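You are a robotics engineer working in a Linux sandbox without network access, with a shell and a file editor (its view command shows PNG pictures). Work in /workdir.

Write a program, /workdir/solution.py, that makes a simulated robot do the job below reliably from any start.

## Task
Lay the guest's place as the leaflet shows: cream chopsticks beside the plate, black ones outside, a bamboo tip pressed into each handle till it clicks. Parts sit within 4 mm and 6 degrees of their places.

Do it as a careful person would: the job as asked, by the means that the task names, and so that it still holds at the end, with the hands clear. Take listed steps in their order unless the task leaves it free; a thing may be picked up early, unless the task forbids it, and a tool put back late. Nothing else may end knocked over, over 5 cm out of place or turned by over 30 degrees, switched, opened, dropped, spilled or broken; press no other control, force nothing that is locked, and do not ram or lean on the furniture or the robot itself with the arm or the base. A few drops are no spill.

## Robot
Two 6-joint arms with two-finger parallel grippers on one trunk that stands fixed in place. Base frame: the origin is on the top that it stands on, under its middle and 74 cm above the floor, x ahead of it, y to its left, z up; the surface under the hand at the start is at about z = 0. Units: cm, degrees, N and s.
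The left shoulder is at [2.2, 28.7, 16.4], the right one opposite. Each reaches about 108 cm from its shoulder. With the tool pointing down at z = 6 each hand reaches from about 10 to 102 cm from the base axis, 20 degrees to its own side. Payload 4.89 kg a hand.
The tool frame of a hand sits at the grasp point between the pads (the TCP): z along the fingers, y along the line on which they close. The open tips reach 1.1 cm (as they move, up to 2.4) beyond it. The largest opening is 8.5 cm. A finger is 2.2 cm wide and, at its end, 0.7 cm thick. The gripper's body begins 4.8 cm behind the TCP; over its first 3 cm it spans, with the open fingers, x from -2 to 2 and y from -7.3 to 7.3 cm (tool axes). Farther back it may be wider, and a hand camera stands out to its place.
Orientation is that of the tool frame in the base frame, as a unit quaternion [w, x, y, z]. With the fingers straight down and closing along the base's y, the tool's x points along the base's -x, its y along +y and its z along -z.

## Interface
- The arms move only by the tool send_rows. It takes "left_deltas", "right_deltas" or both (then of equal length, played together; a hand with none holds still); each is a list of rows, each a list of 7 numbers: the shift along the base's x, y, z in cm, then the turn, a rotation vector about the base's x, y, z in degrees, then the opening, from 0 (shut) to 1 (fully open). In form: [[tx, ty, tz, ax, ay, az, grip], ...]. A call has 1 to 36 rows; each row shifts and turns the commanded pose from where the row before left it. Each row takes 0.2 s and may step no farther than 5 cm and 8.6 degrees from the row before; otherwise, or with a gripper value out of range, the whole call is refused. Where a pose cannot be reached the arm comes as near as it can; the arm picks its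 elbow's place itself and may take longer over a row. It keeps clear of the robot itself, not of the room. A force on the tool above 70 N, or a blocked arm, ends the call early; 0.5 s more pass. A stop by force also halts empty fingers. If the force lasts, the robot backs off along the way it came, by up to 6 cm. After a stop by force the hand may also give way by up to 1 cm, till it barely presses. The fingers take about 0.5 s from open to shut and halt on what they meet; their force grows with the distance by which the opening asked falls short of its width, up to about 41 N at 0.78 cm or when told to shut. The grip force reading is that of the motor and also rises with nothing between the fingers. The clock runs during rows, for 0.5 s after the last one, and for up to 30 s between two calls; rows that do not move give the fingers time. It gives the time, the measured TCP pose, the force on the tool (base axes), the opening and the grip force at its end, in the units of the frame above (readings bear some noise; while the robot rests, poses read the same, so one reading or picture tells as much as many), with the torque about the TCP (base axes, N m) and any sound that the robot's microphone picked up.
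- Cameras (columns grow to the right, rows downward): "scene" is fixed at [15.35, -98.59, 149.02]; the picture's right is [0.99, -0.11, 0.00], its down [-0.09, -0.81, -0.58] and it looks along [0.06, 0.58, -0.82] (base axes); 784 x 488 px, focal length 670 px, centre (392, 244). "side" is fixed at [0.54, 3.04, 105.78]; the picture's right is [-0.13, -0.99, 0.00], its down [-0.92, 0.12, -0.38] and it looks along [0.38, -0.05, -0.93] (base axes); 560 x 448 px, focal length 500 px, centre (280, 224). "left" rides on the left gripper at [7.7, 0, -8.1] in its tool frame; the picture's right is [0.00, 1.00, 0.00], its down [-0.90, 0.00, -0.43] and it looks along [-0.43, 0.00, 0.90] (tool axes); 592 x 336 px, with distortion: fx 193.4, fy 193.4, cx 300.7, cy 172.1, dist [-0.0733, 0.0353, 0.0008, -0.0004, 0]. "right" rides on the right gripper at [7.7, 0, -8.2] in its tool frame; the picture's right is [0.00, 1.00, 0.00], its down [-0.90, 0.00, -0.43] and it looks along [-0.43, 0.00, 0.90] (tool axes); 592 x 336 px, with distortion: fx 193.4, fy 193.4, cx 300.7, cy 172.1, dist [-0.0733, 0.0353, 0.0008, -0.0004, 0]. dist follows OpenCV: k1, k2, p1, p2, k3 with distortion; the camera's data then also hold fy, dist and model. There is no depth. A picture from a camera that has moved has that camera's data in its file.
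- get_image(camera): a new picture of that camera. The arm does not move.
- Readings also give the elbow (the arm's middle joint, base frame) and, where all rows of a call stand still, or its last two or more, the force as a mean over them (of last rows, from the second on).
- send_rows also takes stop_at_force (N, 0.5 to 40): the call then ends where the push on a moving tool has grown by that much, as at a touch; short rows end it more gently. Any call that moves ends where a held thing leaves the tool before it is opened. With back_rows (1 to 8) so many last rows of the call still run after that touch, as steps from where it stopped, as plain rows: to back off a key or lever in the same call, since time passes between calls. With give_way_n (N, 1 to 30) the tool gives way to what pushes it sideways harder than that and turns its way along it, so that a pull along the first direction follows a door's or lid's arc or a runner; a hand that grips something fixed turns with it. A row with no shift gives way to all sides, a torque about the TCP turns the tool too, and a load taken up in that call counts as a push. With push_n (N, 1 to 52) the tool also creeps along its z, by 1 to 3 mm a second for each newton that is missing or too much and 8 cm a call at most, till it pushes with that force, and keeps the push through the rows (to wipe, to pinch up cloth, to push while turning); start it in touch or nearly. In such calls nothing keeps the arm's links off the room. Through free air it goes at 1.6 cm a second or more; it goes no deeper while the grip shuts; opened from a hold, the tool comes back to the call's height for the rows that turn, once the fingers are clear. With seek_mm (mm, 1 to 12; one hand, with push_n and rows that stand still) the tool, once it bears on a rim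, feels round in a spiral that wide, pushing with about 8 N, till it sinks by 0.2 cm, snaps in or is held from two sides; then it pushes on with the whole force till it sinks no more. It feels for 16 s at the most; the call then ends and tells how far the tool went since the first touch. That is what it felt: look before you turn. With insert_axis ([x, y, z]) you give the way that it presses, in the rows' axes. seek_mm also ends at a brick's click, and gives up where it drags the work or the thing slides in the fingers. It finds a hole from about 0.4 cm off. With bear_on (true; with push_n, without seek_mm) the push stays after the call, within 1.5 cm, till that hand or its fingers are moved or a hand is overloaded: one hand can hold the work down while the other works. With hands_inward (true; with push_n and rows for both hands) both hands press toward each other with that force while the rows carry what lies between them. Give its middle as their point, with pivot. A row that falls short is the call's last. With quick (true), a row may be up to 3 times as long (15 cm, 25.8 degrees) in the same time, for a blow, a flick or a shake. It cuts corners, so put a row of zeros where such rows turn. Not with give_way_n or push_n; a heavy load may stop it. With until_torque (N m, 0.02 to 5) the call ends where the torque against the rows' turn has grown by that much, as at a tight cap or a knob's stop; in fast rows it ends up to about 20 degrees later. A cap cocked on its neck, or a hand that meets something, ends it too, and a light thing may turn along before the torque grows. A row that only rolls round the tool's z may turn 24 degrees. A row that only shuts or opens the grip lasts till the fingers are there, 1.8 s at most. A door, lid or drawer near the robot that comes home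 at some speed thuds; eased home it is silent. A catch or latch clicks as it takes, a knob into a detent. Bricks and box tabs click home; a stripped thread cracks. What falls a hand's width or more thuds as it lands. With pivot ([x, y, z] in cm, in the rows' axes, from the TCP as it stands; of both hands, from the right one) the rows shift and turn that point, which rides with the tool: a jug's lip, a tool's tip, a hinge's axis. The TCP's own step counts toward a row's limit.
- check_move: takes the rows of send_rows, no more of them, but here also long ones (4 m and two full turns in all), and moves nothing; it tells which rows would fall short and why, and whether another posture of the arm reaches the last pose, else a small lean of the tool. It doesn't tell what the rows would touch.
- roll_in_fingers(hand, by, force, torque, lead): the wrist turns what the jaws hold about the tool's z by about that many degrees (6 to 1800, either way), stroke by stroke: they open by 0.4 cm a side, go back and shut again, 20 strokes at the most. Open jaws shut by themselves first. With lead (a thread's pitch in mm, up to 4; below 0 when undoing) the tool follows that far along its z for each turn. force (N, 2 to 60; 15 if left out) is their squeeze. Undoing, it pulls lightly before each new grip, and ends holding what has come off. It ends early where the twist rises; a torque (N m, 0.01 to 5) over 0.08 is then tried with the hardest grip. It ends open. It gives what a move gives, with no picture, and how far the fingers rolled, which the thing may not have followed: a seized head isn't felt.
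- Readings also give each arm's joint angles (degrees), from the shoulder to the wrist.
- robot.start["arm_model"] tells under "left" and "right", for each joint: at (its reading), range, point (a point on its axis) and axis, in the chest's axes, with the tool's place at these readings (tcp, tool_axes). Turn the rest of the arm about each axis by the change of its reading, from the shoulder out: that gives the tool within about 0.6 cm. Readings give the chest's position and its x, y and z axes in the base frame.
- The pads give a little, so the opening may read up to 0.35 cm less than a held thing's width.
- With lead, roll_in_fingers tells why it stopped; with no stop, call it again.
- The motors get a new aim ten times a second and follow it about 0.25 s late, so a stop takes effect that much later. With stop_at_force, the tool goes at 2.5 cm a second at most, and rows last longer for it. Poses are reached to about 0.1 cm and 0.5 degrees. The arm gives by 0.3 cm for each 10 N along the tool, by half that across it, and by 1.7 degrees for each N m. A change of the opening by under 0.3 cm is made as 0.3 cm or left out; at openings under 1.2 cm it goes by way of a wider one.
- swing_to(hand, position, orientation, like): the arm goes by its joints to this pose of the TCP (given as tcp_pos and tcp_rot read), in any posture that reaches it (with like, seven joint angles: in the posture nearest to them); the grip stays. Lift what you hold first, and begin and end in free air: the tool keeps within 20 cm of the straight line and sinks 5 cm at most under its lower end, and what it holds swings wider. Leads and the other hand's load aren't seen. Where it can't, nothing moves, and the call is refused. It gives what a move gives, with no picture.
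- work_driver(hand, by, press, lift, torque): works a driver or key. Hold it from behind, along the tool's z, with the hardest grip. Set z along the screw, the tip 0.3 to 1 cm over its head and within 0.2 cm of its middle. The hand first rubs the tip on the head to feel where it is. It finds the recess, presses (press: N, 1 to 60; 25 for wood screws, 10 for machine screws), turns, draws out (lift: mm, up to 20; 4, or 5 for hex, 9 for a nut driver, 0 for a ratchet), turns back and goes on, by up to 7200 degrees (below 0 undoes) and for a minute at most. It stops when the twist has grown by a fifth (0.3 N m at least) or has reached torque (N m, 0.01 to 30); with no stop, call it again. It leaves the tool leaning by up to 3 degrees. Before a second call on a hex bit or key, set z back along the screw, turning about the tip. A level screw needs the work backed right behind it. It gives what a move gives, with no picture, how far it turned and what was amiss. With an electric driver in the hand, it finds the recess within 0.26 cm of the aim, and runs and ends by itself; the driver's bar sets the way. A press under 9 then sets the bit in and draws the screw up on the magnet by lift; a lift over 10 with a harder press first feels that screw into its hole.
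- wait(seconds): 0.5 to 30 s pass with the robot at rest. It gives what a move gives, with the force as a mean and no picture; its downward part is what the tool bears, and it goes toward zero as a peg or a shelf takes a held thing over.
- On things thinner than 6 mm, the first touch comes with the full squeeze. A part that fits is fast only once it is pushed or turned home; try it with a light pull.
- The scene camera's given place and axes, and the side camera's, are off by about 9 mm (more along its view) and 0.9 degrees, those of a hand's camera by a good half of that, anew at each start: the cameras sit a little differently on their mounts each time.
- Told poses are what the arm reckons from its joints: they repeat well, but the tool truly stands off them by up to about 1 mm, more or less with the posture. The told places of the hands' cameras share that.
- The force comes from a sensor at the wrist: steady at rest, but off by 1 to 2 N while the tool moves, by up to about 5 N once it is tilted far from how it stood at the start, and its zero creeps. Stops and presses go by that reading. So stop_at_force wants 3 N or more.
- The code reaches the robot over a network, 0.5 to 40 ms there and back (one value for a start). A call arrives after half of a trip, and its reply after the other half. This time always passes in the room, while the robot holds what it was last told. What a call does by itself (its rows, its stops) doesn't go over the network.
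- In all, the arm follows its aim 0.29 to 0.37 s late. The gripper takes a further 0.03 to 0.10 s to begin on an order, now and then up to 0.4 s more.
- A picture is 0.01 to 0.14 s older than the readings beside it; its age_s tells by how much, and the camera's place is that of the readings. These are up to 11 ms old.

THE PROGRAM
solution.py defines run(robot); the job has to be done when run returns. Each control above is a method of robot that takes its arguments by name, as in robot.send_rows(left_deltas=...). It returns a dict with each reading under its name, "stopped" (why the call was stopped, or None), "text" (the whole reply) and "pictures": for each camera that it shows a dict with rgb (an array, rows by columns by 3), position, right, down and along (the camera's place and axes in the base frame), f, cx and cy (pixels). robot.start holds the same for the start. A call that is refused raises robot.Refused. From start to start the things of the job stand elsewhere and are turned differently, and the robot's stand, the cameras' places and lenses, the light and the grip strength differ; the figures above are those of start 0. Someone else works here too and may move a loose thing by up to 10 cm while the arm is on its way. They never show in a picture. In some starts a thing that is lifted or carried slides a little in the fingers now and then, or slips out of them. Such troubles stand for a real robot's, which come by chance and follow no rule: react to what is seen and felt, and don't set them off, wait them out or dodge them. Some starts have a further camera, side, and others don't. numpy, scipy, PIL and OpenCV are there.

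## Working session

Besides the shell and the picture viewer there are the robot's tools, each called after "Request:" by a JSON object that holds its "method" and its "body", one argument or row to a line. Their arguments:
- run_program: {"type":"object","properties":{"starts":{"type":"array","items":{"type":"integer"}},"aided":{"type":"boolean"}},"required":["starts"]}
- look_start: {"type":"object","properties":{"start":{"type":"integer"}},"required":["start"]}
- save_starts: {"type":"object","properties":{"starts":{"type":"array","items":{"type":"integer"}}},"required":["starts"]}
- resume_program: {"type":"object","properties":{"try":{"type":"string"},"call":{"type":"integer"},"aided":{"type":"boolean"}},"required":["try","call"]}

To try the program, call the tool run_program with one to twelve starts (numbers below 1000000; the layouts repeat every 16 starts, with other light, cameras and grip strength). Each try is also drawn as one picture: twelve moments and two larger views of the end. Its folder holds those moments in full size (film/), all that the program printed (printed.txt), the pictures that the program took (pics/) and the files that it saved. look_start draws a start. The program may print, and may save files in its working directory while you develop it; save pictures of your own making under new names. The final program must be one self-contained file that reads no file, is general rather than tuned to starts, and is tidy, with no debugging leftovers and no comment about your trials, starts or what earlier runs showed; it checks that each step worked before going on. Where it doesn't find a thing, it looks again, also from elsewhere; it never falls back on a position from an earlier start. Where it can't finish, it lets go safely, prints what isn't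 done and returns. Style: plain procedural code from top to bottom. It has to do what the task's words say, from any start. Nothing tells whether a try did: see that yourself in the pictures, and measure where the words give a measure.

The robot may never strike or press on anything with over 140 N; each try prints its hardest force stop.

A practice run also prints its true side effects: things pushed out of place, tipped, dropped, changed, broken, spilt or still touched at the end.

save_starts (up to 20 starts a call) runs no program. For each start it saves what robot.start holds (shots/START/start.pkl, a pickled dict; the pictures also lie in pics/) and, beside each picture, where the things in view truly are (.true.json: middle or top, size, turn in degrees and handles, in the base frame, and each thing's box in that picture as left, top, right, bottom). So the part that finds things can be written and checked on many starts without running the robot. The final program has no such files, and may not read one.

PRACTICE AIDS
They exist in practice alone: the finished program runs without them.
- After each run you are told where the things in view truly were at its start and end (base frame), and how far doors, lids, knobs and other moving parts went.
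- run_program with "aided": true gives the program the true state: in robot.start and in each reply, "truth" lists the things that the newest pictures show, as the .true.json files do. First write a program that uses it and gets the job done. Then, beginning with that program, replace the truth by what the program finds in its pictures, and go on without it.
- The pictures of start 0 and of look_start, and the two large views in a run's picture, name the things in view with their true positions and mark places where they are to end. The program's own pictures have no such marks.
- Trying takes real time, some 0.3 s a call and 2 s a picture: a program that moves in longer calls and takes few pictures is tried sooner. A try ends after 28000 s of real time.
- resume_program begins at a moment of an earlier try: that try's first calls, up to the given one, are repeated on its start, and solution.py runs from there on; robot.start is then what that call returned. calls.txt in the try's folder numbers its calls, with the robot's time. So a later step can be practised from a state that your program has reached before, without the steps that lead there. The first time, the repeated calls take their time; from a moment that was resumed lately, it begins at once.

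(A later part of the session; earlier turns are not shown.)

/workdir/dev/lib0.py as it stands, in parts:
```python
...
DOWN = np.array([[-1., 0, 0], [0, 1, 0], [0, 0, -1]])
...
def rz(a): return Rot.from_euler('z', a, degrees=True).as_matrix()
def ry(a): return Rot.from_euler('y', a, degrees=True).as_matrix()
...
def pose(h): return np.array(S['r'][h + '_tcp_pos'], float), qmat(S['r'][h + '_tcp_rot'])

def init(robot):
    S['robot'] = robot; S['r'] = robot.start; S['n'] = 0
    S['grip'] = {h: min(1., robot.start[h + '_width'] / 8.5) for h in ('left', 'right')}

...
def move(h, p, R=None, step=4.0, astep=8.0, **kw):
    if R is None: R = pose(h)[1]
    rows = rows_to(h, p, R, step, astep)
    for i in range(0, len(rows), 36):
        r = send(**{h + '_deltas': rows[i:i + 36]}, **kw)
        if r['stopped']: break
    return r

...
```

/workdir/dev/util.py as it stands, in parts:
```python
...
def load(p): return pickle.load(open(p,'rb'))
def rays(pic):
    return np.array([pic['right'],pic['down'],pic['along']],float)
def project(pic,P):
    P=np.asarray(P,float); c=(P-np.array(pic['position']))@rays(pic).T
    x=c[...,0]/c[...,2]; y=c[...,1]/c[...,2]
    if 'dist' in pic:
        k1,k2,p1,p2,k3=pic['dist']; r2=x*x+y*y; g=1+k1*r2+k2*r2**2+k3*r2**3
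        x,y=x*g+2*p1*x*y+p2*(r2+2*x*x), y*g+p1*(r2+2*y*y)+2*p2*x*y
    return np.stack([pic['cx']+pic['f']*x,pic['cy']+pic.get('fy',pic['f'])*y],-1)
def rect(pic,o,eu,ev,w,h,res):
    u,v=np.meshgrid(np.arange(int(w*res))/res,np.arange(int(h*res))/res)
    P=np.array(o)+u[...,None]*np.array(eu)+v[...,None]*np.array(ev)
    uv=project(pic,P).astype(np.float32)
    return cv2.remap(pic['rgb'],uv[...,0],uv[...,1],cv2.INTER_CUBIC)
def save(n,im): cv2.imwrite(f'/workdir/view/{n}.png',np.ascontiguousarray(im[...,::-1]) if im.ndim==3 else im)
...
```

```bash
cd /workdir; cut -c1-150 runs/005_start0/printed.txt | sed 's/ T \[[^]]*\]//' | cut -c1-120
```

```text
right t 6.5 [29.98, 3.07, 19.98] [0.0, 0.0, 1.0, -0.002] F [-0.1, 0.3, 0.2] w 8.51 0.1 [46.8, 4.0, 0.0, 107.9, 111.7, 90
right t 7.4 [30.02, 3.06, 20.0] [0.0, 0.0, 1.0, 0.0] F [-0.5, 0.0, 0.4] w 8.51 0.0 [46.7, 3.9, 0.0, 108.0, 111.9, 90.0, 
right t 8.3 [30.01, 3.06, 20.0] [0.0, -0.001, 1.0, 0.0] F [-0.2, -0.4, 0.3] w 8.51 0.1 [46.7, 3.9, 0.0, 108.0, 111.9, 90
right t 9.2 [30.02, 3.06, 20.0] [0.0, -0.001, 1.0, 0.0] F [0.0, -0.3, 0.2] w 8.51 0.0 [46.7, 3.9, 0.0, 108.0, 111.9, 90.
right t 10.2 [30.02, 3.05, 20.0] [0.0, -0.001, 1.0, 0.0] F [-0.5, -0.1, 0.3] w 8.51 0.1 [46.7, 3.9, 0.0, 108.0, 111.9, 9
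right t 11.1 [30.1, 3.04, 19.99] [0.0, 0.0, 1.0, 0.0] F [-0.6, 0.1, 0.3] w 8.51 0.1 [46.6, 3.9, 0.0, 107.9, 111.9, 90.0,
right t 12.0 [30.09, 3.05, 20.0] [0.0, 0.0, 1.0, 0.0] F [-0.2, 0.3, 0.3] w 8.51 0.1 [46.7, 3.9, 0.0, 107.9, 111.9, 90.0,
right t 12.9 [30.09, 3.05, 20.0] [0.0, -0.001, 1.0, 0.0] F [-0.1, 0.0, 0.4] w 8.51 0.1 [46.7, 3.9, 0.0, 107.9, 111.9, 90
right t 13.8 [30.19, 3.03, 20.02] [0.0, 0.0, 1.0, 0.0] F [-0.1, 0.5, 0.3] w 8.51 0.0 [46.6, 4.0, 0.0, 107.9, 111.9, 90.0
right t 14.7 [30.19, 3.04, 20.02] [0.0, 0.0, 1.0, 0.0] F [0.0, 0.6, 0.6] w 8.51 0.1 [46.6, 4.0, 0.0, 107.9, 111.9, 90.0,
right t 15.6 [30.18, 3.02, 19.9] [0.0, 0.0, 1.0, 0.0] F [0.1, 0.2, 0.5] w 8.51 0.0 [46.6, 4.0, 0.0, 108.0, 112.0, 90.0, 
right t 16.5 [30.2, 3.02, 19.8] [0.0, 0.0, 1.0, 0.0] F [0.2, 0.0, 0.8] w 8.51 0.1 [46.6, 4.1, 0.0, 108.1, 112.2, 90.0, 4
right t 17.4 [30.2, 3.03, 19.72] [0.0, -0.001, 1.0, 0.0] F [0.0, 0.2, 0.4] w 8.51 0.0 [46.6, 4.1, 0.0, 108.2, 112.3, 90.
right t 18.3 [30.18, 3.03, 19.58] [0.0, 0.0, 1.0, 0.0] F [0.3, 0.0, 0.7] w 8.51 0.1 [46.6, 4.2, 0.0, 108.3, 112.5, 90.0,
right t 19.2 [30.19, 3.03, 19.57] [-0.004, -0.001, 1.0, 0.001] F [0.5, 0.1, 0.4] w 8.51 0.0 [46.3, 4.3, 0.0, 108.1, 112.
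right t 20.1 [30.19, 3.03, 19.58] [-0.004, -0.001, 1.0, 0.001] F [0.5, 0.4, 1.0] w 8.51 0.2 [46.4, 4.3, 0.0, 108.1, 112.
right t 21.0 [30.19, 3.03, 19.58] [-0.004, 0.0, 1.0, 0.001] F [0.6, 0.1, 0.9] w 8.51 0.0 [46.4, 4.3, 0.0, 108.1, 112.1, 
right t 21.9 [30.21, 3.02, 19.57] [-0.009, 0.0, 1.0, 0.001] F [0.7, -0.1, 0.4] w 8.51 0.1 [46.1, 4.4, 0.0, 108.0, 111.7,
right t 24.4 [30.21, 5.05, 19.55] [-0.009, 0.0, 1.0, 0.0] F [0.4, -1.2, 0.8] w 8.51 0.0 [47.7, 6.8, 0.0, 105.2, 111.4, 8
right t 25.2 [30.22, 3.02, 19.64] [-0.009, -0.001, 1.0, 0.002] F [-0.2, -0.1, -0.3] w 8.51 0.1 [46.1, 4.3, 0.0, 108.0, 1
right t 26.1 [30.19, 5.06, 19.63] [-0.009, 0.0, 1.0, 0.0] F [0.2, 0.0, -0.1] w 8.51 0.1 [47.8, 6.8, 0.0, 105.2, 111.3, 8
right t 27.1 [30.21, 3.05, 19.58] [-0.009, -0.001, 1.0, 0.002] F [0.7, 0.2, -0.5] w 8.51 0.1 [46.1, 4.3, 0.0, 108.0, 111
right t 28.0 [29.97, 3.0, 22.06] [0.001, 0.004, 1.0, 0.0] F [0.6, 0.6, 0.0] w 8.51 0.0 [46.7, 2.8, 0.0, 106.0, 108.8, 90
right t 29.0 [29.98, 3.0, 22.05] [0.001, 0.004, 1.0, 0.0] F [0.9, 0.8, 0.3] w 8.51 0.0 [46.7, 2.8, 0.0, 105.9, 108.8, 90
right t 31.3 [29.98, 3.01, 21.98] [0.001, -0.502, 0.865, 0.0] F [-0.3, -0.2, -0.1] w 8.51 0.1 [46.7, 2.8, 0.0, 106.1, 10
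right t 32.4 [29.98, 3.01, 21.98] [0.001, -0.501, 0.865, 0.0] F [-0.4, -0.8, -0.5] w 8.51 0.1 [46.7, 2.8, 0.0, 106.1, 10
right t 34.7 [29.98, 3.02, 21.97] [0.0, 0.866, -0.5, -0.001] F [0.6, -0.1, 0.3] w 8.51 0.1 [46.7, 2.9, 0.0, 106.0, 108.8
right t 35.8 [29.98, 3.02, 21.97] [0.0, 0.866, -0.5, -0.001] F [0.5, 0.0, 0.3] w 8.51 0.1 [46.7, 2.9, 0.0, 106.0, 108.8,
right t 38.1 [30.01, 2.97, 11.94] [-0.003, -0.5, 0.866, -0.001] F [0.4, -0.1, -0.2] w 8.51 0.0 [46.7, 9.5, 0.0, 114.8, 1
right t 39.1 [30.01, 2.98, 11.95] [-0.003, -0.501, 0.866, -0.001] F [0.2, 0.2, 0.1] w 8.51 0.1 [46.7, 9.5, 0.0, 114.8, 1
right t 41.5 [29.99, 2.97, 12.01] [0.001, 0.001, 1.0, -0.004] F [0.1, 0.4, 0.1] w 8.51 0.0 [46.9, 9.4, 0.0, 114.9, 124.0
right t 42.5 [29.98, 2.97, 12.02] [0.001, 0.0, 1.0, -0.004] F [0.2, 0.4, -0.2] w 8.51 0.0 [46.9, 9.4, 0.0, 114.9, 124.1,
right t 44.9 [29.99, 2.98, 11.99] [0.0, 0.499, 0.866, 0.001] F [0.3, 0.0, -0.2] w 8.51 0.2 [46.7, 9.2, 0.0, 115.2, 124.6
right t 45.9 [29.99, 2.98, 11.99] [0.0, 0.499, 0.867, 0.001] F [-0.3, 0.2, 0.1] w 8.51 0.1 [46.7, 9.2, 0.0, 115.2, 124.6
right t 47.2 [29.99, 2.99, 22.05] [0.0, 0.499, 0.866, 0.002] F [0.0, -1.0, -0.2] w 8.51 0.1 [46.7, 2.7, 0.0, 106.1, 109.
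right t 48.3 [29.99, 3.0, 22.02] [0.0, 0.499, 0.866, 0.001] F [-0.3, -0.7, -0.2] w 8.51 0.1 [46.7, 2.7, 0.0, 106.1, 108.
right t 50.7 [30.0, 3.0, 22.01] [0.0, 0.867, 0.498, 0.001] F [0.5, 0.1, -0.5] w 8.51 0.2 [46.7, 2.8, 0.0, 106.0, 108.9, 
right t 51.7 [30.0, 3.0, 22.01] [0.0, 0.867, 0.498, 0.001] F [0.0, -0.2, -0.4] w 8.51 0.0 [46.7, 2.8, 0.0, 106.0, 108.9,
right t 55.7 [30.01, 3.02, 19.95] [-0.172, -0.002, 0.985, 0.0] F [-0.2, -0.1, 0.5] w 8.51 0.1 [40.4, 9.6, 0.0, 99.6, 93.
right t 56.7 [30.02, 3.0, 19.96] [-0.172, -0.002, 0.985, 0.0] F [0.1, 0.1, 0.3] w 8.51 0.0 [40.4, 9.6, 0.0, 99.6, 93.8, 
right t 58.1 [29.98, 3.05, 10.01] [-0.173, 0.002, 0.985, 0.0] F [0.1, 0.3, 0.2] w 8.51 0.0 [40.4, 15.8, 0.0, 108.1, 108.
right t 59.1 [29.96, 3.03, 10.02] [-0.172, 0.003, 0.985, 0.0] F [0.3, 0.6, 0.3] w 8.51 0.0 [40.4, 15.7, 0.0, 108.2, 108.
right t 61.4 [26.03, 8.02, 8.01] [-0.001, -0.001, 1.0, 0.001] F [0.1, 0.0, 0.4] w 8.51 0.0 [53.7, 16.3, 0.0, 113.3, 129.
STOP stopped in row 25 (right hand): the force on the tool changed by as much as was asked; the commanded pose now lies 
right t 67.8 [25.97, 7.99, 2.1] [0.0, -0.001, 1.0, 0.0] F [0.0, 0.1, 1.1] w 8.51 0.0 [53.8, 22.4, 0.0, 116.2, 138.6, 90.
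right t 68.8 [25.97, 7.99, 2.1] [-0.001, -0.001, 1.0, 0.0] F [0.2, 0.1, 0.8] w 8.51 0.3 [53.8, 22.4, 0.0, 116.2, 138.6, 
right t 71.5 [26.02, 7.96, 7.99] [-0.001, -0.001, 1.0, 0.001] F [0.2, -0.2, 0.2] w 5.02 0.1 [53.7, 16.3, 0.0, 113.4, 129
STOP stopped in row 15 (right hand): the force on the tool changed by as much as was asked; the commanded pose now lies 
right t 76.0 [25.97, 8.02, 3.11] [0.002, 0.002, 1.0, -0.001] F [0.9, 0.3, 0.8] w 5.02 0.1 [53.9, 21.3, 0.0, 115.7, 137.1
right t 77.0 [25.97, 8.02, 3.11] [0.002, 0.002, 1.0, -0.001] F [0.4, 0.2, 0.8] w 5.02 0.0 [53.9, 21.3, 0.0, 115.7, 137.1
right t 79.2 [26.02, 7.98, 7.98] [-0.002, -0.002, 1.0, 0.001] F [1.0, -0.1, -0.3] w 3.0 0.0 [53.7, 16.3, 0.0, 113.3, 129
STOP stopped in row 12 (right hand): the force on the tool changed by as much as was asked; the commanded pose now lies 
right t 83.2 [26.04, 8.01, 3.36] [0.003, 0.003, 1.0, 0.0] F [-0.4, 0.2, 0.9] w 3.0 0.1 [53.9, 21.0, 0.0, 115.7, 136.9, 9
right t 84.2 [26.03, 8.01, 3.36] [0.003, 0.003, 1.0, 0.0] F [-0.1, 0.4, 0.8] w 3.0 0.1 [53.9, 21.0, 0.0, 115.7, 136.9, 9
right t 86.4 [25.96, 8.03, 8.01] [-0.001, -0.003, 1.0, -0.002] F [0.9, 0.1, -0.1] w 1.72 0.0 [53.9, 16.4, 0.0, 113.1, 12
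STOP stopped in row 12 (right hand): the force on the tool changed by as much as was asked; the commanded pose now lies 
right t 90.3 [26.03, 8.01, 3.45] [-0.001, 0.002, 1.0, -0.001] F [0.7, -0.8, 0.7] w 1.72 0.1 [53.8, 21.0, 0.0, 115.4, 136
right t 91.3 [26.03, 8.01, 3.45] [-0.001, 0.003, 1.0, -0.001] F [0.4, -0.8, 0.6] w 1.72 0.1 [53.8, 21.0, 0.0, 115.4, 136
right t 93.5 [26.0, 7.98, 7.94] [0.0, -0.003, 1.0, 0.004] F [0.7, 0.6, 0.3] w 0.0 30.7 [53.7, 16.2, 0.0, 113.6, 130.1, 8
STOP stopped in row 12 (right hand): the force on the tool changed by as much as was asked; the commanded pose now lies 
right t 97.5 [26.0, 8.0, 3.4] [-0.001, 0.002, 1.0, -0.001] F [0.3, 0.3, 0.1] w 0.0 31.6 [53.8, 21.0, 0.0, 115.5, 136.4, 
right t 98.5 [26.0, 8.0, 3.4] [-0.001, 0.002, 1.0, -0.001] F [0.0, 0.5, -0.3] w 0.0 30.5 [53.8, 21.0, 0.0, 115.5, 136.4,
left t 108.4 [29.94, 3.02, 21.91] [0.001, -0.001, 1.0, 0.002] F [0.2, 0.2, -0.1] w 8.51 0.1 [41.5, -4.5, 0.0, 113.3, 108
left t 109.5 [29.98, 3.04, 21.92] [0.0, -0.001, 1.0, 0.0] F [-0.2, 0.1, 0.1] w 8.51 0.0 [41.4, -4.6, 0.0, 113.4, 108.8, 
left t 111.8 [30.02, 2.95, 22.02] [0.0, 0.501, 0.866, -0.001] F [-0.4, 0.3, -0.1] w 8.51 0.0 [41.4, -4.5, 0.0, 113.1, 10
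left t 112.8 [30.02, 2.95, 22.02] [0.0, 0.5, 0.866, -0.001] F [-0.5, 0.1, -0.3] w 8.51 0.0 [41.4, -4.4, 0.0, 113.1, 108.
left t 115.2 [30.01, 3.05, 22.0] [-0.001, 0.866, 0.501, -0.001] F [-0.1, -0.7, -0.3] w 8.51 0.1 [41.3, -4.5, 0.0, 113.1,
left t 116.2 [30.01, 3.05, 22.0] [-0.001, 0.865, 0.502, 0.0] F [0.1, -0.5, -0.2] w 8.51 0.0 [41.3, -4.5, 0.0, 113.1, 108
left t 118.6 [30.06, 2.99, 12.06] [0.001, 0.503, 0.864, 0.001] F [0.5, 0.5, -0.3] w 8.51 0.0 [41.5, 2.4, 0.0, 122.8, 125
left t 119.6 [30.04, 3.0, 12.06] [0.001, 0.504, 0.864, 0.002] F [0.2, 0.4, -0.4] w 8.51 0.0 [41.5, 2.4, 0.0, 122.8, 125.
left t 122.0 [30.04, 2.99, 11.99] [0.001, -0.001, 1.0, -0.001] F [0.6, -0.4, -0.2] w 8.51 0.1 [41.3, 2.4, 0.0, 123.0, 12
left t 123.0 [30.04, 2.98, 11.99] [0.001, 0.0, 1.0, -0.001] F [0.5, -0.2, -0.4] w 8.51 0.1 [41.3, 2.4, 0.0, 123.0, 125.6
left t 125.3 [30.02, 2.97, 11.98] [0.0, -0.502, 0.865, 0.001] F [0.7, 0.0, -0.6] w 8.51 0.1 [41.3, 2.5, 0.0, 122.8, 125.
left t 126.4 [30.03, 2.97, 11.97] [0.0, -0.501, 0.866, 0.001] F [0.5, 0.1, -0.8] w 8.51 0.1 [41.3, 2.5, 0.0, 122.8, 125.
left t 127.7 [29.94, 3.03, 21.99] [-0.001, -0.501, 0.866, 0.0] F [0.2, -0.3, -0.5] w 8.51 0.0 [41.4, -4.6, 0.0, 113.3, 1
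left t 128.8 [29.95, 3.01, 21.99] [0.0, -0.501, 0.866, 0.001] F [0.3, -0.2, -0.7] w 8.51 0.0 [41.4, -4.5, 0.0, 113.2, 10
left t 131.1 [30.06, 2.98, 21.99] [0.0, 0.866, -0.499, 0.002] F [0.2, 0.0, -0.9] w 8.51 0.0 [41.4, -4.5, 0.0, 113.3, 109
left t 132.2 [30.06, 2.98, 21.99] [0.0, 0.866, -0.5, 0.002] F [0.0, -0.4, -0.9] w 8.51 0.0 [41.4, -4.5, 0.0, 113.3, 109.
left t 136.1 [30.09, 2.97, 20.05] [-0.174, -0.001, 0.985, 0.0] F [0.2, -0.3, 0.4] w 8.51 0.0 [35.0, 3.2, 0.0, 106.5, 93.
left t 137.1 [30.09, 2.98, 20.04] [-0.174, -0.001, 0.985, 0.001] F [0.4, -0.1, 0.4] w 8.51 0.1 [35.0, 3.2, 0.0, 106.5, 9
left t 138.5 [29.98, 2.96, 10.04] [-0.174, 0.0, 0.985, -0.002] F [0.3, 0.2, 0.2] w 8.51 0.0 [35.0, 9.7, 0.0, 115.6, 108.
left t 139.5 [29.95, 2.97, 10.04] [-0.173, 0.0, 0.985, -0.003] F [0.2, 0.3, 0.4] w 8.51 0.1 [35.0, 9.6, 0.0, 115.8, 109.
left t 141.8 [26.01, 8.07, 7.99] [-0.001, -0.001, 1.0, 0.004] F [0.9, -0.2, -0.4] w 8.51 0.0 [39.7, -2.1, 0.0, 134.9, 13
STOP stopped in row 25 (left hand): the force on the tool changed by as much as was asked; the commanded pose now lies o
left t 148.3 [26.01, 7.97, 2.08] [0.0, 0.004, 1.0, -0.003] F [0.2, -0.4, 1.3] w 8.51 0.0 [39.6, 6.6, 0.0, 139.1, 145.9, 
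left t 149.4 [26.01, 7.98, 2.09] [0.0, 0.003, 1.0, -0.004] F [0.1, -0.2, 0.9] w 8.51 0.1 [39.5, 6.6, 0.0, 139.1, 145.9, 
left t 151.6 [25.96, 7.99, 8.01] [0.001, -0.001, 1.0, 0.001] F [-0.3, -0.1, 0.2] w 5.05 0.1 [39.8, -2.2, 0.0, 135.0, 132
STOP stopped in row 15 (left hand): the force on the tool changed by as much as was asked; the commanded pose now lies o
left t 156.1 [26.0, 8.03, 3.07] [0.001, -0.001, 1.0, 0.001] F [0.0, 0.8, 0.2] w 5.05 0.0 [39.7, 5.0, 0.0, 138.4, 143.4, 
left t 157.1 [26.0, 8.03, 3.07] [0.001, -0.001, 1.0, 0.001] F [0.0, 0.9, 0.1] w 5.05 0.1 [39.7, 5.0, 0.0, 138.4, 143.3, 
left t 159.3 [26.02, 8.03, 8.04] [-0.002, -0.001, 1.0, 0.0] F [-0.1, 0.1, 0.4] w 3.04 0.1 [39.5, -2.2, 0.0, 135.0, 132.5
STOP stopped in row 12 (left hand): the force on the tool changed by as much as was asked; the commanded pose now lies o
left t 163.2 [25.98, 8.01, 3.36] [0.002, 0.003, 1.0, 0.0] F [0.3, 0.5, 0.9] w 3.04 0.1 [39.8, 4.6, 0.0, 138.3, 143.0, 90
left t 164.2 [25.97, 8.01, 3.36] [0.002, 0.003, 1.0, 0.0] F [0.7, 0.5, 0.9] w 3.04 0.0 [39.8, 4.6, 0.0, 138.3, 143.0, 90
left t 166.4 [26.04, 7.98, 8.01] [-0.002, -0.003, 1.0, 0.0] F [0.1, -0.4, -0.7] w 1.72 0.0 [39.5, -2.2, 0.0, 134.9, 132.
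STOP stopped in row 11 (left hand): the force on the tool changed by as much as was asked; the commanded pose now lies o
left t 170.2 [25.97, 7.96, 3.42] [0.001, 0.002, 1.0, 0.001] F [0.2, -0.2, 0.4] w 1.72 0.0 [39.8, 4.5, 0.0, 138.2, 142.7,
left t 171.2 [25.97, 7.96, 3.42] [0.001, 0.002, 1.0, 0.001] F [0.3, 0.2, 0.2] w 1.72 0.1 [39.9, 4.5, 0.0, 138.2, 142.7, 
left t 173.4 [26.04, 8.01, 8.0] [-0.001, -0.002, 1.0, -0.001] F [-0.3, 0.2, -0.2] w 0.0 29.2 [39.5, -2.2, 0.0, 135.1, 13
STOP stopped in row 12 (left hand): the force on the tool changed by as much as was asked; the commanded pose now lies o
left t 177.3 [25.98, 7.99, 3.38] [-0.001, 0.002, 1.0, -0.001] F [0.1, -0.3, 1.2] w 0.0 29.2 [39.6, 4.5, 0.0, 138.2, 142.
left t 178.3 [25.97, 7.99, 3.38] [-0.001, 0.002, 1.0, -0.001] F [0.4, -0.2, 1.1] w 0.0 29.4 [39.6, 4.5, 0.0, 138.2, 142.
```

```bash
cd /workdir/dev; python3 -c "
from util import *
a=np.radians(-86); eu=np.array([np.cos(a),np.sin(a),0]); ev=np.array([-np.sin(a),np.cos(a),0]); c=np.array([30.2,3.4,1.0])
ims=[]
for n in ['004_start0/board_top','005_start0/cal_right8','005_start0/cal_left2','005_start0/cal_left0']:
    pic=load(f'../runs/{n}.pkl')
    im=rect(pic,c-19*eu+16*ev,eu,-ev,38,32,18)
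    for g in range(-15,20,5):
        cv2.line(im,(int((g+19)*18),0),(int((g+19)*18),8),(0,255,255)); cv2.line(im,(0,int((16-g)*18)),(8,int((16-g)*18)),(0,255,255))
    ims.append(im)
save('a',np.vstack([np.hstack(ims[:2]),np.hstack(ims[2:])]))
"
```

```text
(no output)
```

View /workdir/view/a.png

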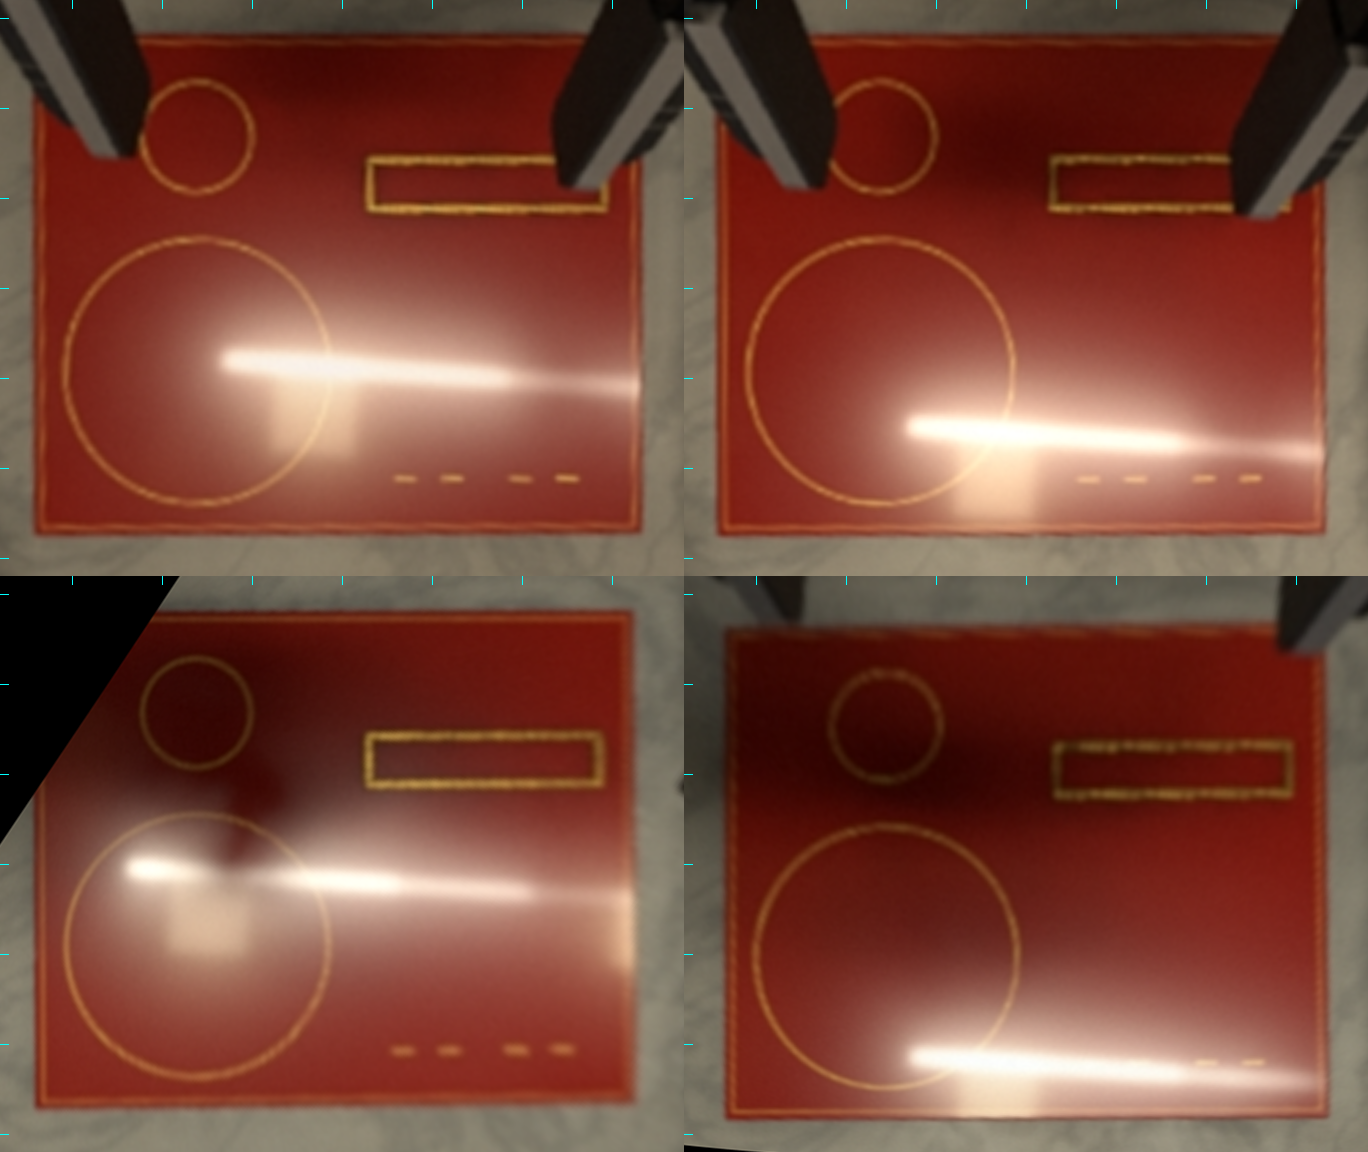

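```bash
cd /workdir/dev; cat > ba.py <<'EOF'
from util import *
from scipy.spatial.transform import Rotation as Rot
from scipy.optimize import least_squares
from scipy import ndimage as ndi
def corr(pic,m):
    A=rays(pic); q=dict(pic)
    q['position']=np.array(pic['position'])+m[:3]@A
    q['right'],q['down'],q['along']=Rot.from_rotvec(m[3:6],degrees=True).as_matrix()@A
    return q
names='pu pv pr cu cv cr fu fv fa fb fz ba bb dv d0 d1 d2 d3 dl'.split()
g0=np.array([-8,-4.5,7.35,-8,8.5,3.1,8.2,5.85,6.55,1.42,0.3,16.6,13.6,-10.6,3.7,6.3,10.1,12.7,0.6])
def model(g):
    pu,pv,pr,cu,cv,cr,fu,fv,fa,fb,fz,ba,bb,dv,d0,d1,d2,d3,dl=g
    P=[];N=[]
    for (u,v,r,n) in ((pu,pv,pr,60),(cu,cv,cr,30)):
        t=np.arange(n)*2*np.pi/n; d=np.stack([np.cos(t),np.sin(t),0*t],1)
        P.append(d*r+[u,v,0]);N.append(d)
    for (u,v,a,b,z,na,nb) in ((fu,fv,fa,fb,fz,14,3),(0,0,ba,bb,0,24,20)):
        for s in (-1,1):
            t=np.linspace(-1,1,na+2)[1:-1]; P.append(np.stack([u+a*t,0*t+v+s*b,0*t+z],1)); N.append(np.tile([0,1,0],(na,1)))
            t=np.linspace(-1,1,nb+2)[1:-1]; P.append(np.stack([0*t+u+s*a,v+b*t,0*t+z],1)); N.append(np.tile([1,0,0],(nb,1)))
    for d in (d0,d1,d2,d3):
        P.append([[d,dv,0]]);N.append([[0,1,0]])
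        P.append([[d,dv,0]]);N.append([[1,0,0]])
    return np.vstack(P),np.vstack(N).astype(float)
def place(b,P,N):
    R=Rot.from_euler('z',b[3],degrees=True).as_matrix(); return P@R.T+b[:3],N@R.T
def measure(pic,P,N,rng):
    im=pic['rgb'].astype(np.float32); ch=im[...,1]-im[...,2]
    T=np.cross(N,[0,0,1])
    u0=project(pic,P); t=project(pic,P+0.05*T)-u0; t/=np.linalg.norm(t,axis=1)[:,None]; n=np.stack([-t[:,1],t[:,0]],1)
    sc=np.abs(((project(pic,P+0.05*N)-u0)*n).sum(1))/0.05
    s=np.arange(-rng-8,rng+8.01,0.25)
    prof=0
    for k in (-1.5,-.75,0,.75,1.5):
        q=u0[:,None]+s[None,:,None]*n[:,None]+k*t[:,None]
        prof=prof+ndi.map_coordinates(ch,[q[...,1],q[...,0]],order=1,mode='nearest')/5
    resp=np.zeros_like(prof)
    for i in range(len(P)):
        w=0.2 if i<len(P)-8 or (len(P)-i)%2==0 else 0.8
        sg=max(1.2,0.6*w*sc[i])*4
        resp[i]=-ndi.gaussian_filter1d(prof[i],sg,order=2)*sg*sg
    resp=resp[:,31:-31]; s=s[31:-31]
    j=resp[:,1:-1].argmax(1)+1; i=np.arange(len(P))
    a,b,c=resp[i,j-1],resp[i,j],resp[i,j+1]
    off=s[j]+0.25*0.5*(a-c)/(a-2*b+c-1e-9)
    depth=(P-pic['position'])@np.array(pic['along'])
    ok=(b>2.5)&(b>=a)&(b>=c)&(u0[:,0]>8)&(u0[:,0]<584)&(u0[:,1]>8)&(u0[:,1]<328)&(depth>5)
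    ok&=~((u0[:,1]>205)&(np.abs(u0[:,0]-300)>60))
    return u0+off[:,None]*n,n,ok
if __name__=='__main__':
  for h in ('right','left'):
    pics=[load(f'../runs/005_start0/cal_{h}{k}.pkl') for k in range(10)]
    x=np.r_[30.2,3.4,1.0,-86,np.zeros(6),g0]
    for it,rng in enumerate((6,4,2,1.5,1.5)):
        P,N=place(x[:4],*model(x[10:]))
        obs=[measure(corr(p,x[4:10]),P,N,rng) for p in pics]
        def res(y,split=False):
            P,N=place(y[:4],*model(y[10:]))
            r=[((project(corr(p,y[4:10]),P[ok])-u[ok])*n[ok]).sum(1) for p,(u,n,ok) in zip(pics,obs)]
            if split: return r
            return np.concatenate(r+[(y[10:]-g0)*(30 if it<2 else .01),[(y[2]-1)*.1]])
        x=least_squares(res,x,loss='soft_l1',f_scale=0.2).x
    print(h,np.round(x[:10],3)); print(dict(zip(names,np.round(x[10:],3).tolist())))
    print([(len(r),round(float(np.median(np.abs(r))),3)) for r in res(x,True)])
EOF
python3 ba.py
```

```text
right [ 30.252   3.546   0.948 -86.079  -0.134  -0.215   0.159   0.128   0.107
  -0.235]
{'pu': -7.76, 'pv': -4.787, 'pr': 7.3, 'cu': -7.753, 'cv': 8.177, 'cr': 3.012, 'fu': 8.198, 'fv': 5.47, 'fa': 6.413, 'fb': 1.337, 'fz': 0.286, 'ba': 16.36, 'bb': 13.387, 'dv': -10.767, 'd0': 3.706, 'd1': 6.311, 'd2': 10.103, 'd3': 12.698, 'dl': 0.6}
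[(194, 0.058), (189, 0.114), (186, 0.152), (165, 0.106), (153, 0.192), (152, 0.09), (172, 0.12), (190, 0.076), (160, 0.093), (124, 0.102)]
left [ 3.0248e+01  3.4250e+00  1.0630e+00 -8.5802e+01 -2.3300e-01  1.5700e-01
 -6.5000e-02  5.3600e-01 -3.1900e-01 -2.4500e-01]
{'pu': -7.751, 'pv': -4.776, 'pr': 7.289, 'cu': -7.751, 'cv': 8.174, 'cr': 3.009, 'fu': 8.184, 'fv': 5.463, 'fa': 6.404, 'fb': 1.334, 'fz': 0.284, 'ba': 16.339, 'bb': 13.363, 'dv': -10.751, 'd0': 3.695, 'd1': 6.299, 'd2': 10.06, 'd3': 12.663, 'dl': 0.6}
[(180, 0.081), (179, 0.15), (187, 0.079), (160, 0.071), (152, 0.087), (159, 0.127), (183, 0.083), (184, 0.089), (157, 0.077), (125, 0.104)]
```

```bash
cd /workdir/dev; python3 -c "
from util import *
from ba import corr
n = np.array([-0.892, 0, 0.451]); up = np.array([0.451, 0, 0.892]); base = np.array([48.95, 3.5, 0])
pic=corr(load('../runs/003_start0/leaf8.pkl'),np.array([-0.134,-0.215,0.159,0.128,0.107,-0.235]))
im=rect(pic,base+up*11.5+np.array([0,-9.5,0]),[0,-1,0],-up,11,9.5,110)
im=(255*(im/255.)**0.6).astype(np.uint8)
save('a',im)
"
```

```text
(no output)
```

View /workdir/view/a.png

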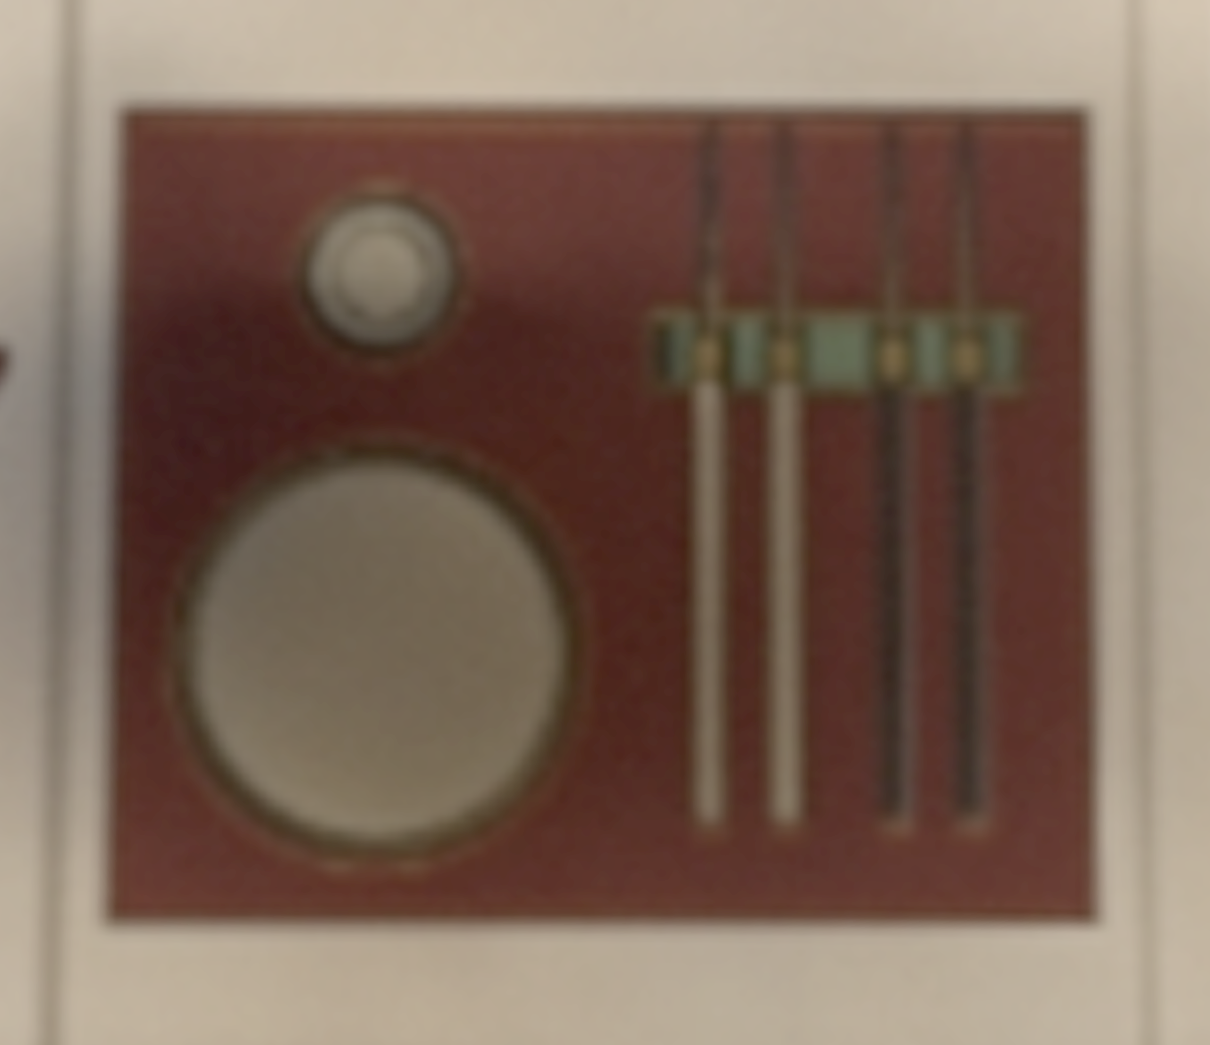

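View /workdir/runs/005_start0/film.png

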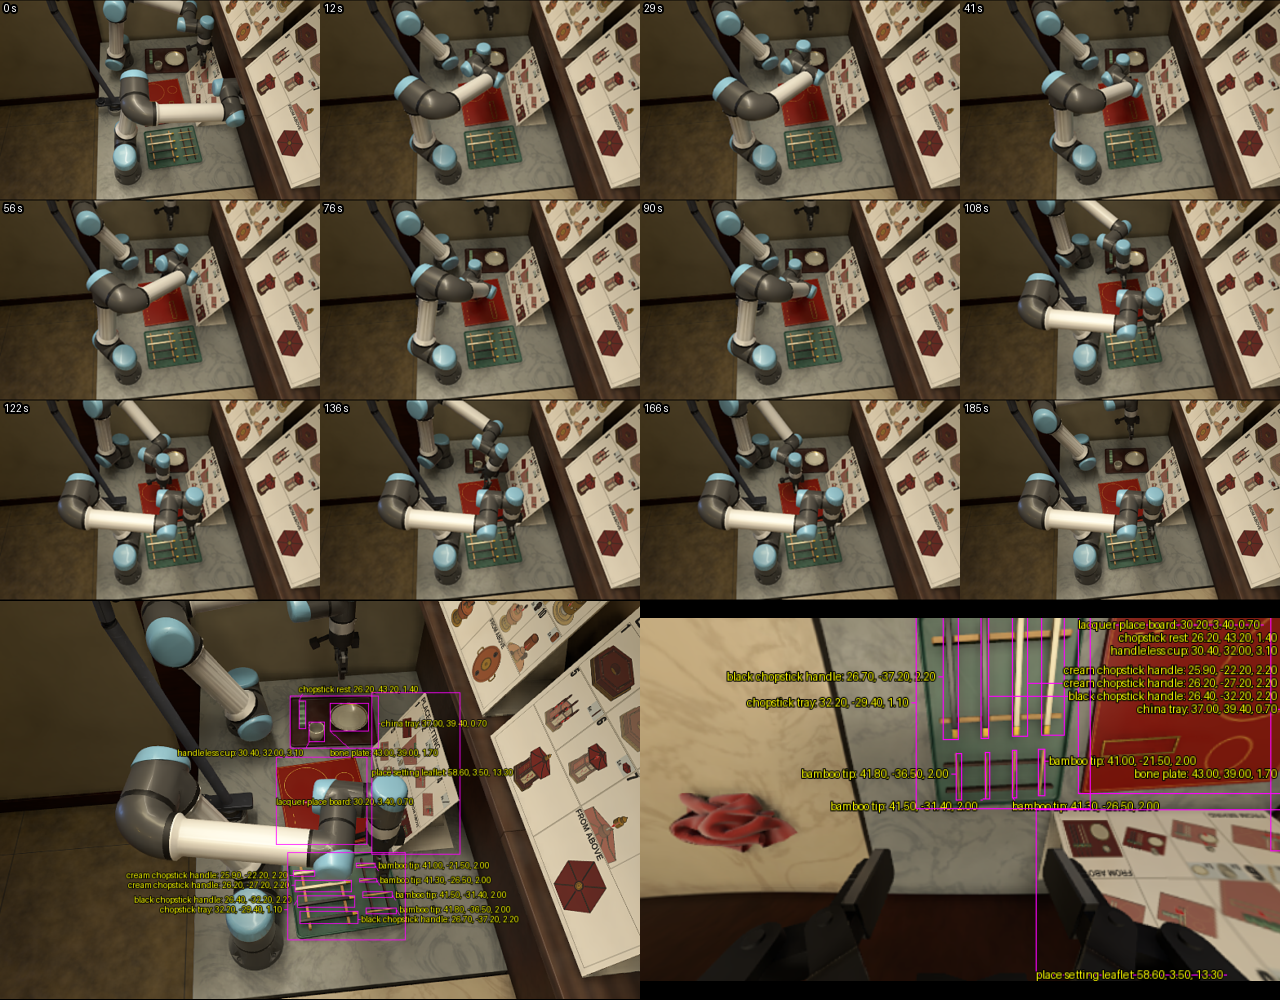

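```bash
cd /workdir; cat > dev/e4.py <<'EOF'

def path(h, wps):
    p0, R0 = pose(h); rows=[]
    for p,R in wps:
        rows.append(list(np.array(p)-p0)+list(Rot.from_matrix(R@R0.T).as_rotvec(degrees=True))+[0.45]); p0,R0=np.array(p),R
    return rows
def run(robot):
    init(robot)
    move('left', [48, 40, 35], DOWN)
    move('right', [38, -20, 30], DOWN)
    first=True
    for x,y in [(19.5,38.9),(19.8,43.7),(20.5,37.2),(23.6,48.5),(23.2,43.2),(24,40.5),(26.2,46.3),(25.4,44.8),(28.5,39.3)]:
        for h,yaw,tilt in [('left',90,0),('left',-90,0),('left',-90,20),('left',-90,-20),('left',90,20),('right',90,0),('right',90,-15),('right',90,-30),('right',-90,20)]:
            R=rz(yaw)@ry(tilt)@DOWN
            r=robot.check_move(**{h+'_deltas':path(h,[([30,30,15],R),([x,y,12],R),([x,y,3.5],R)])})
            if first: print(r); first=False
            print(x,y,h,yaw,tilt,r['text'][:330].replace('\n',' | '))
EOF
cat dev/lib0.py dev/e4.py > solution.py
```

```text
(no output)
```

Request:
{"method": "run_program", "body": {
  "starts": [12]
}}

```text
start 12: the program ran to its end; ended at 5 s after 83 calls; force stops 0; side effects: none; picture: runs/006_start12/film.png
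truly, at the start (base frame, cm): lacquer place board middle [32.2, 3.3, 0.7], turned -90.0 degrees; chopstick rest middle [19.8, 43.7, 1.4], turned -91.0 degrees; bone plate middle [36.8, 40.2, 1.7], turned -91.0 degrees; handleless cup middle [24.4, 32.6, 3.1], turned -91.0 degrees; cream chopstick handle middle [24.5, -22.0, 2.2], turned -88.0 degrees; cream chopstick handle middle [24.7, -27.0, 2.2], turned -88.0 degrees; black chopstick handle middle [24.9, -32.0, 2.2], turned -88.0 degrees; black chopstick handle middle [25.0, -37.0, 2.2], turned -88.0 degrees; bamboo tip middle [39.6, -21.6, 2.0], turned -88.0 degrees; bamboo tip middle [39.8, -26.6, 2.0], turned -88.0 degrees; bamboo tip middle [39.9, -31.5, 2.0], turned -88.0 degrees; bamboo tip middle [40.1, -36.6, 2.0], turned -88.0 degrees; place setting leaflet middle [59.0, -2.0, 13.3], turned -87.0 degrees
truly, at the end (base frame, cm): lacquer place board middle [32.2, 3.3, 0.7], turned -90.0 degrees; chopstick rest middle [19.8, 43.7, 1.4], turned -91.0 degrees; bone plate middle [36.8, 40.2, 1.7], turned -91.0 degrees; handleless cup middle [24.4, 32.6, 3.1], turned -91.0 degrees; cream chopstick handle middle [24.5, -22.0, 2.2], turned -88.0 degrees; cream chopstick handle middle [24.7, -27.0, 2.2], turned -88.0 degrees; black chopstick handle middle [24.9, -32.0, 2.2], turned -88.0 degrees; black chopstick handle middle [25.0, -37.0, 2.2], turned -88.0 degrees; bamboo tip middle [39.6, -21.6, 2.0], turned -88.0 degrees; bamboo tip middle [39.8, -26.6, 2.0], turned -88.0 degrees; bamboo tip middle [39.9, -31.5, 2.0], turned -88.0 degrees; bamboo tip middle [40.1, -36.6, 2.0], turned -88.0 degrees; chopstick tray middle [30.7, -29.4, 1.1], turned -88.0 degrees; place setting leaflet middle [59.0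, -2.0, 13.3], turned -87.0 degrees; china tray middle [30.8, 40.3, 0.7], turned -91.0 degrees

25.4 44.8 left -90 0 left hand would fall short: row 2, 3 (row 2: the arm would meet the robot's body; short by 2.8 cm and 0.0 degrees; no clear posture reaches the last pose from here; it does with the tool turned by [0.0, 15.0, 0.0] degrees about the base axes)
25.4 44.8 left -90 20 left hand would fall short: row 3 (row 3: the arm would meet the robot's body; short by 6.5 cm and 0.0 degrees; another posture of the arm reaches the last pose)
25.4 44.8 left -90 -20 left hand would fall short: row 2, 3 (row 2: the arm would meet the robot's body; short by 12.7 cm and 0.0 degrees; no clear posture reaches the last pose from here; it does with the tool turned by [0.0, 14.0, -5.0] degrees about the base axes)
25.4 44.8 left 90 20 left hand would fall short: row 2, 3 (row 2: the arm would meet the robot's body; short by 12.7 cm and 0.0 degrees; no clear posture reaches the last pose from here; it does with the tool turned by [-11.0, 10.0, -4.0] degrees about the base axes)
25.4 44.8 right 90 0 every row is in reach
25.4 44.8 right 90 -15 every row is in reach
25.4 44.8 right 90 -30 every row is in reach
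25.4 44.8 right -90 20 every row is in reach
28.5 39.3 left 90 0 left hand would fall short: row 3 (row 3: the arm would meet the robot's body; short by 1.7 cm and 0.0 degrees; no clear posture reaches the last pose from here; it does with the tool turned by [-11.0, 11.0, 0.0] degrees about the base axes)
28.5 39.3 left -90 0 left hand would fall short: row 3 (row 3: the arm would meet the robot's body; short by 1.7 cm and 0.0 degrees; no clear posture reaches the last pose from here; it does with the tool turned by [0.0, 15.0, 0.0] degrees about the base axes)
28.5 39.3 left -90 20 left hand would fall short: row 3 (row 3: the arm would meet the robot's body; short by 0.9 cm and 0.0 degrees; no clear posture reaches the last pose from here; it does with the tool turned by [0.0, 14.0, 5.0] degrees about the base axes)
28.5 39.3 left -90 -20 left hand would fall short: row 2, 3 (row 2: the arm would meet the robot's body; short by 5.9 cm and 0.0 degrees; another posture of the arm reaches the last pose)
28.5 39.3 left 90 20 left hand would fall short: row 2, 3 (row 2: the arm would meet the robot's body; short by 5.9 cm and 0.0 degrees; another posture of the arm reaches the last pose)
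28.5 39.3 right 90 0 every row is in reach
28.5 39.3 right 90 -15 every row is in reach
28.5 39.3 right 90 -30 every row is in reach
28.5 39.3 right -90 20 every row is in reach
```

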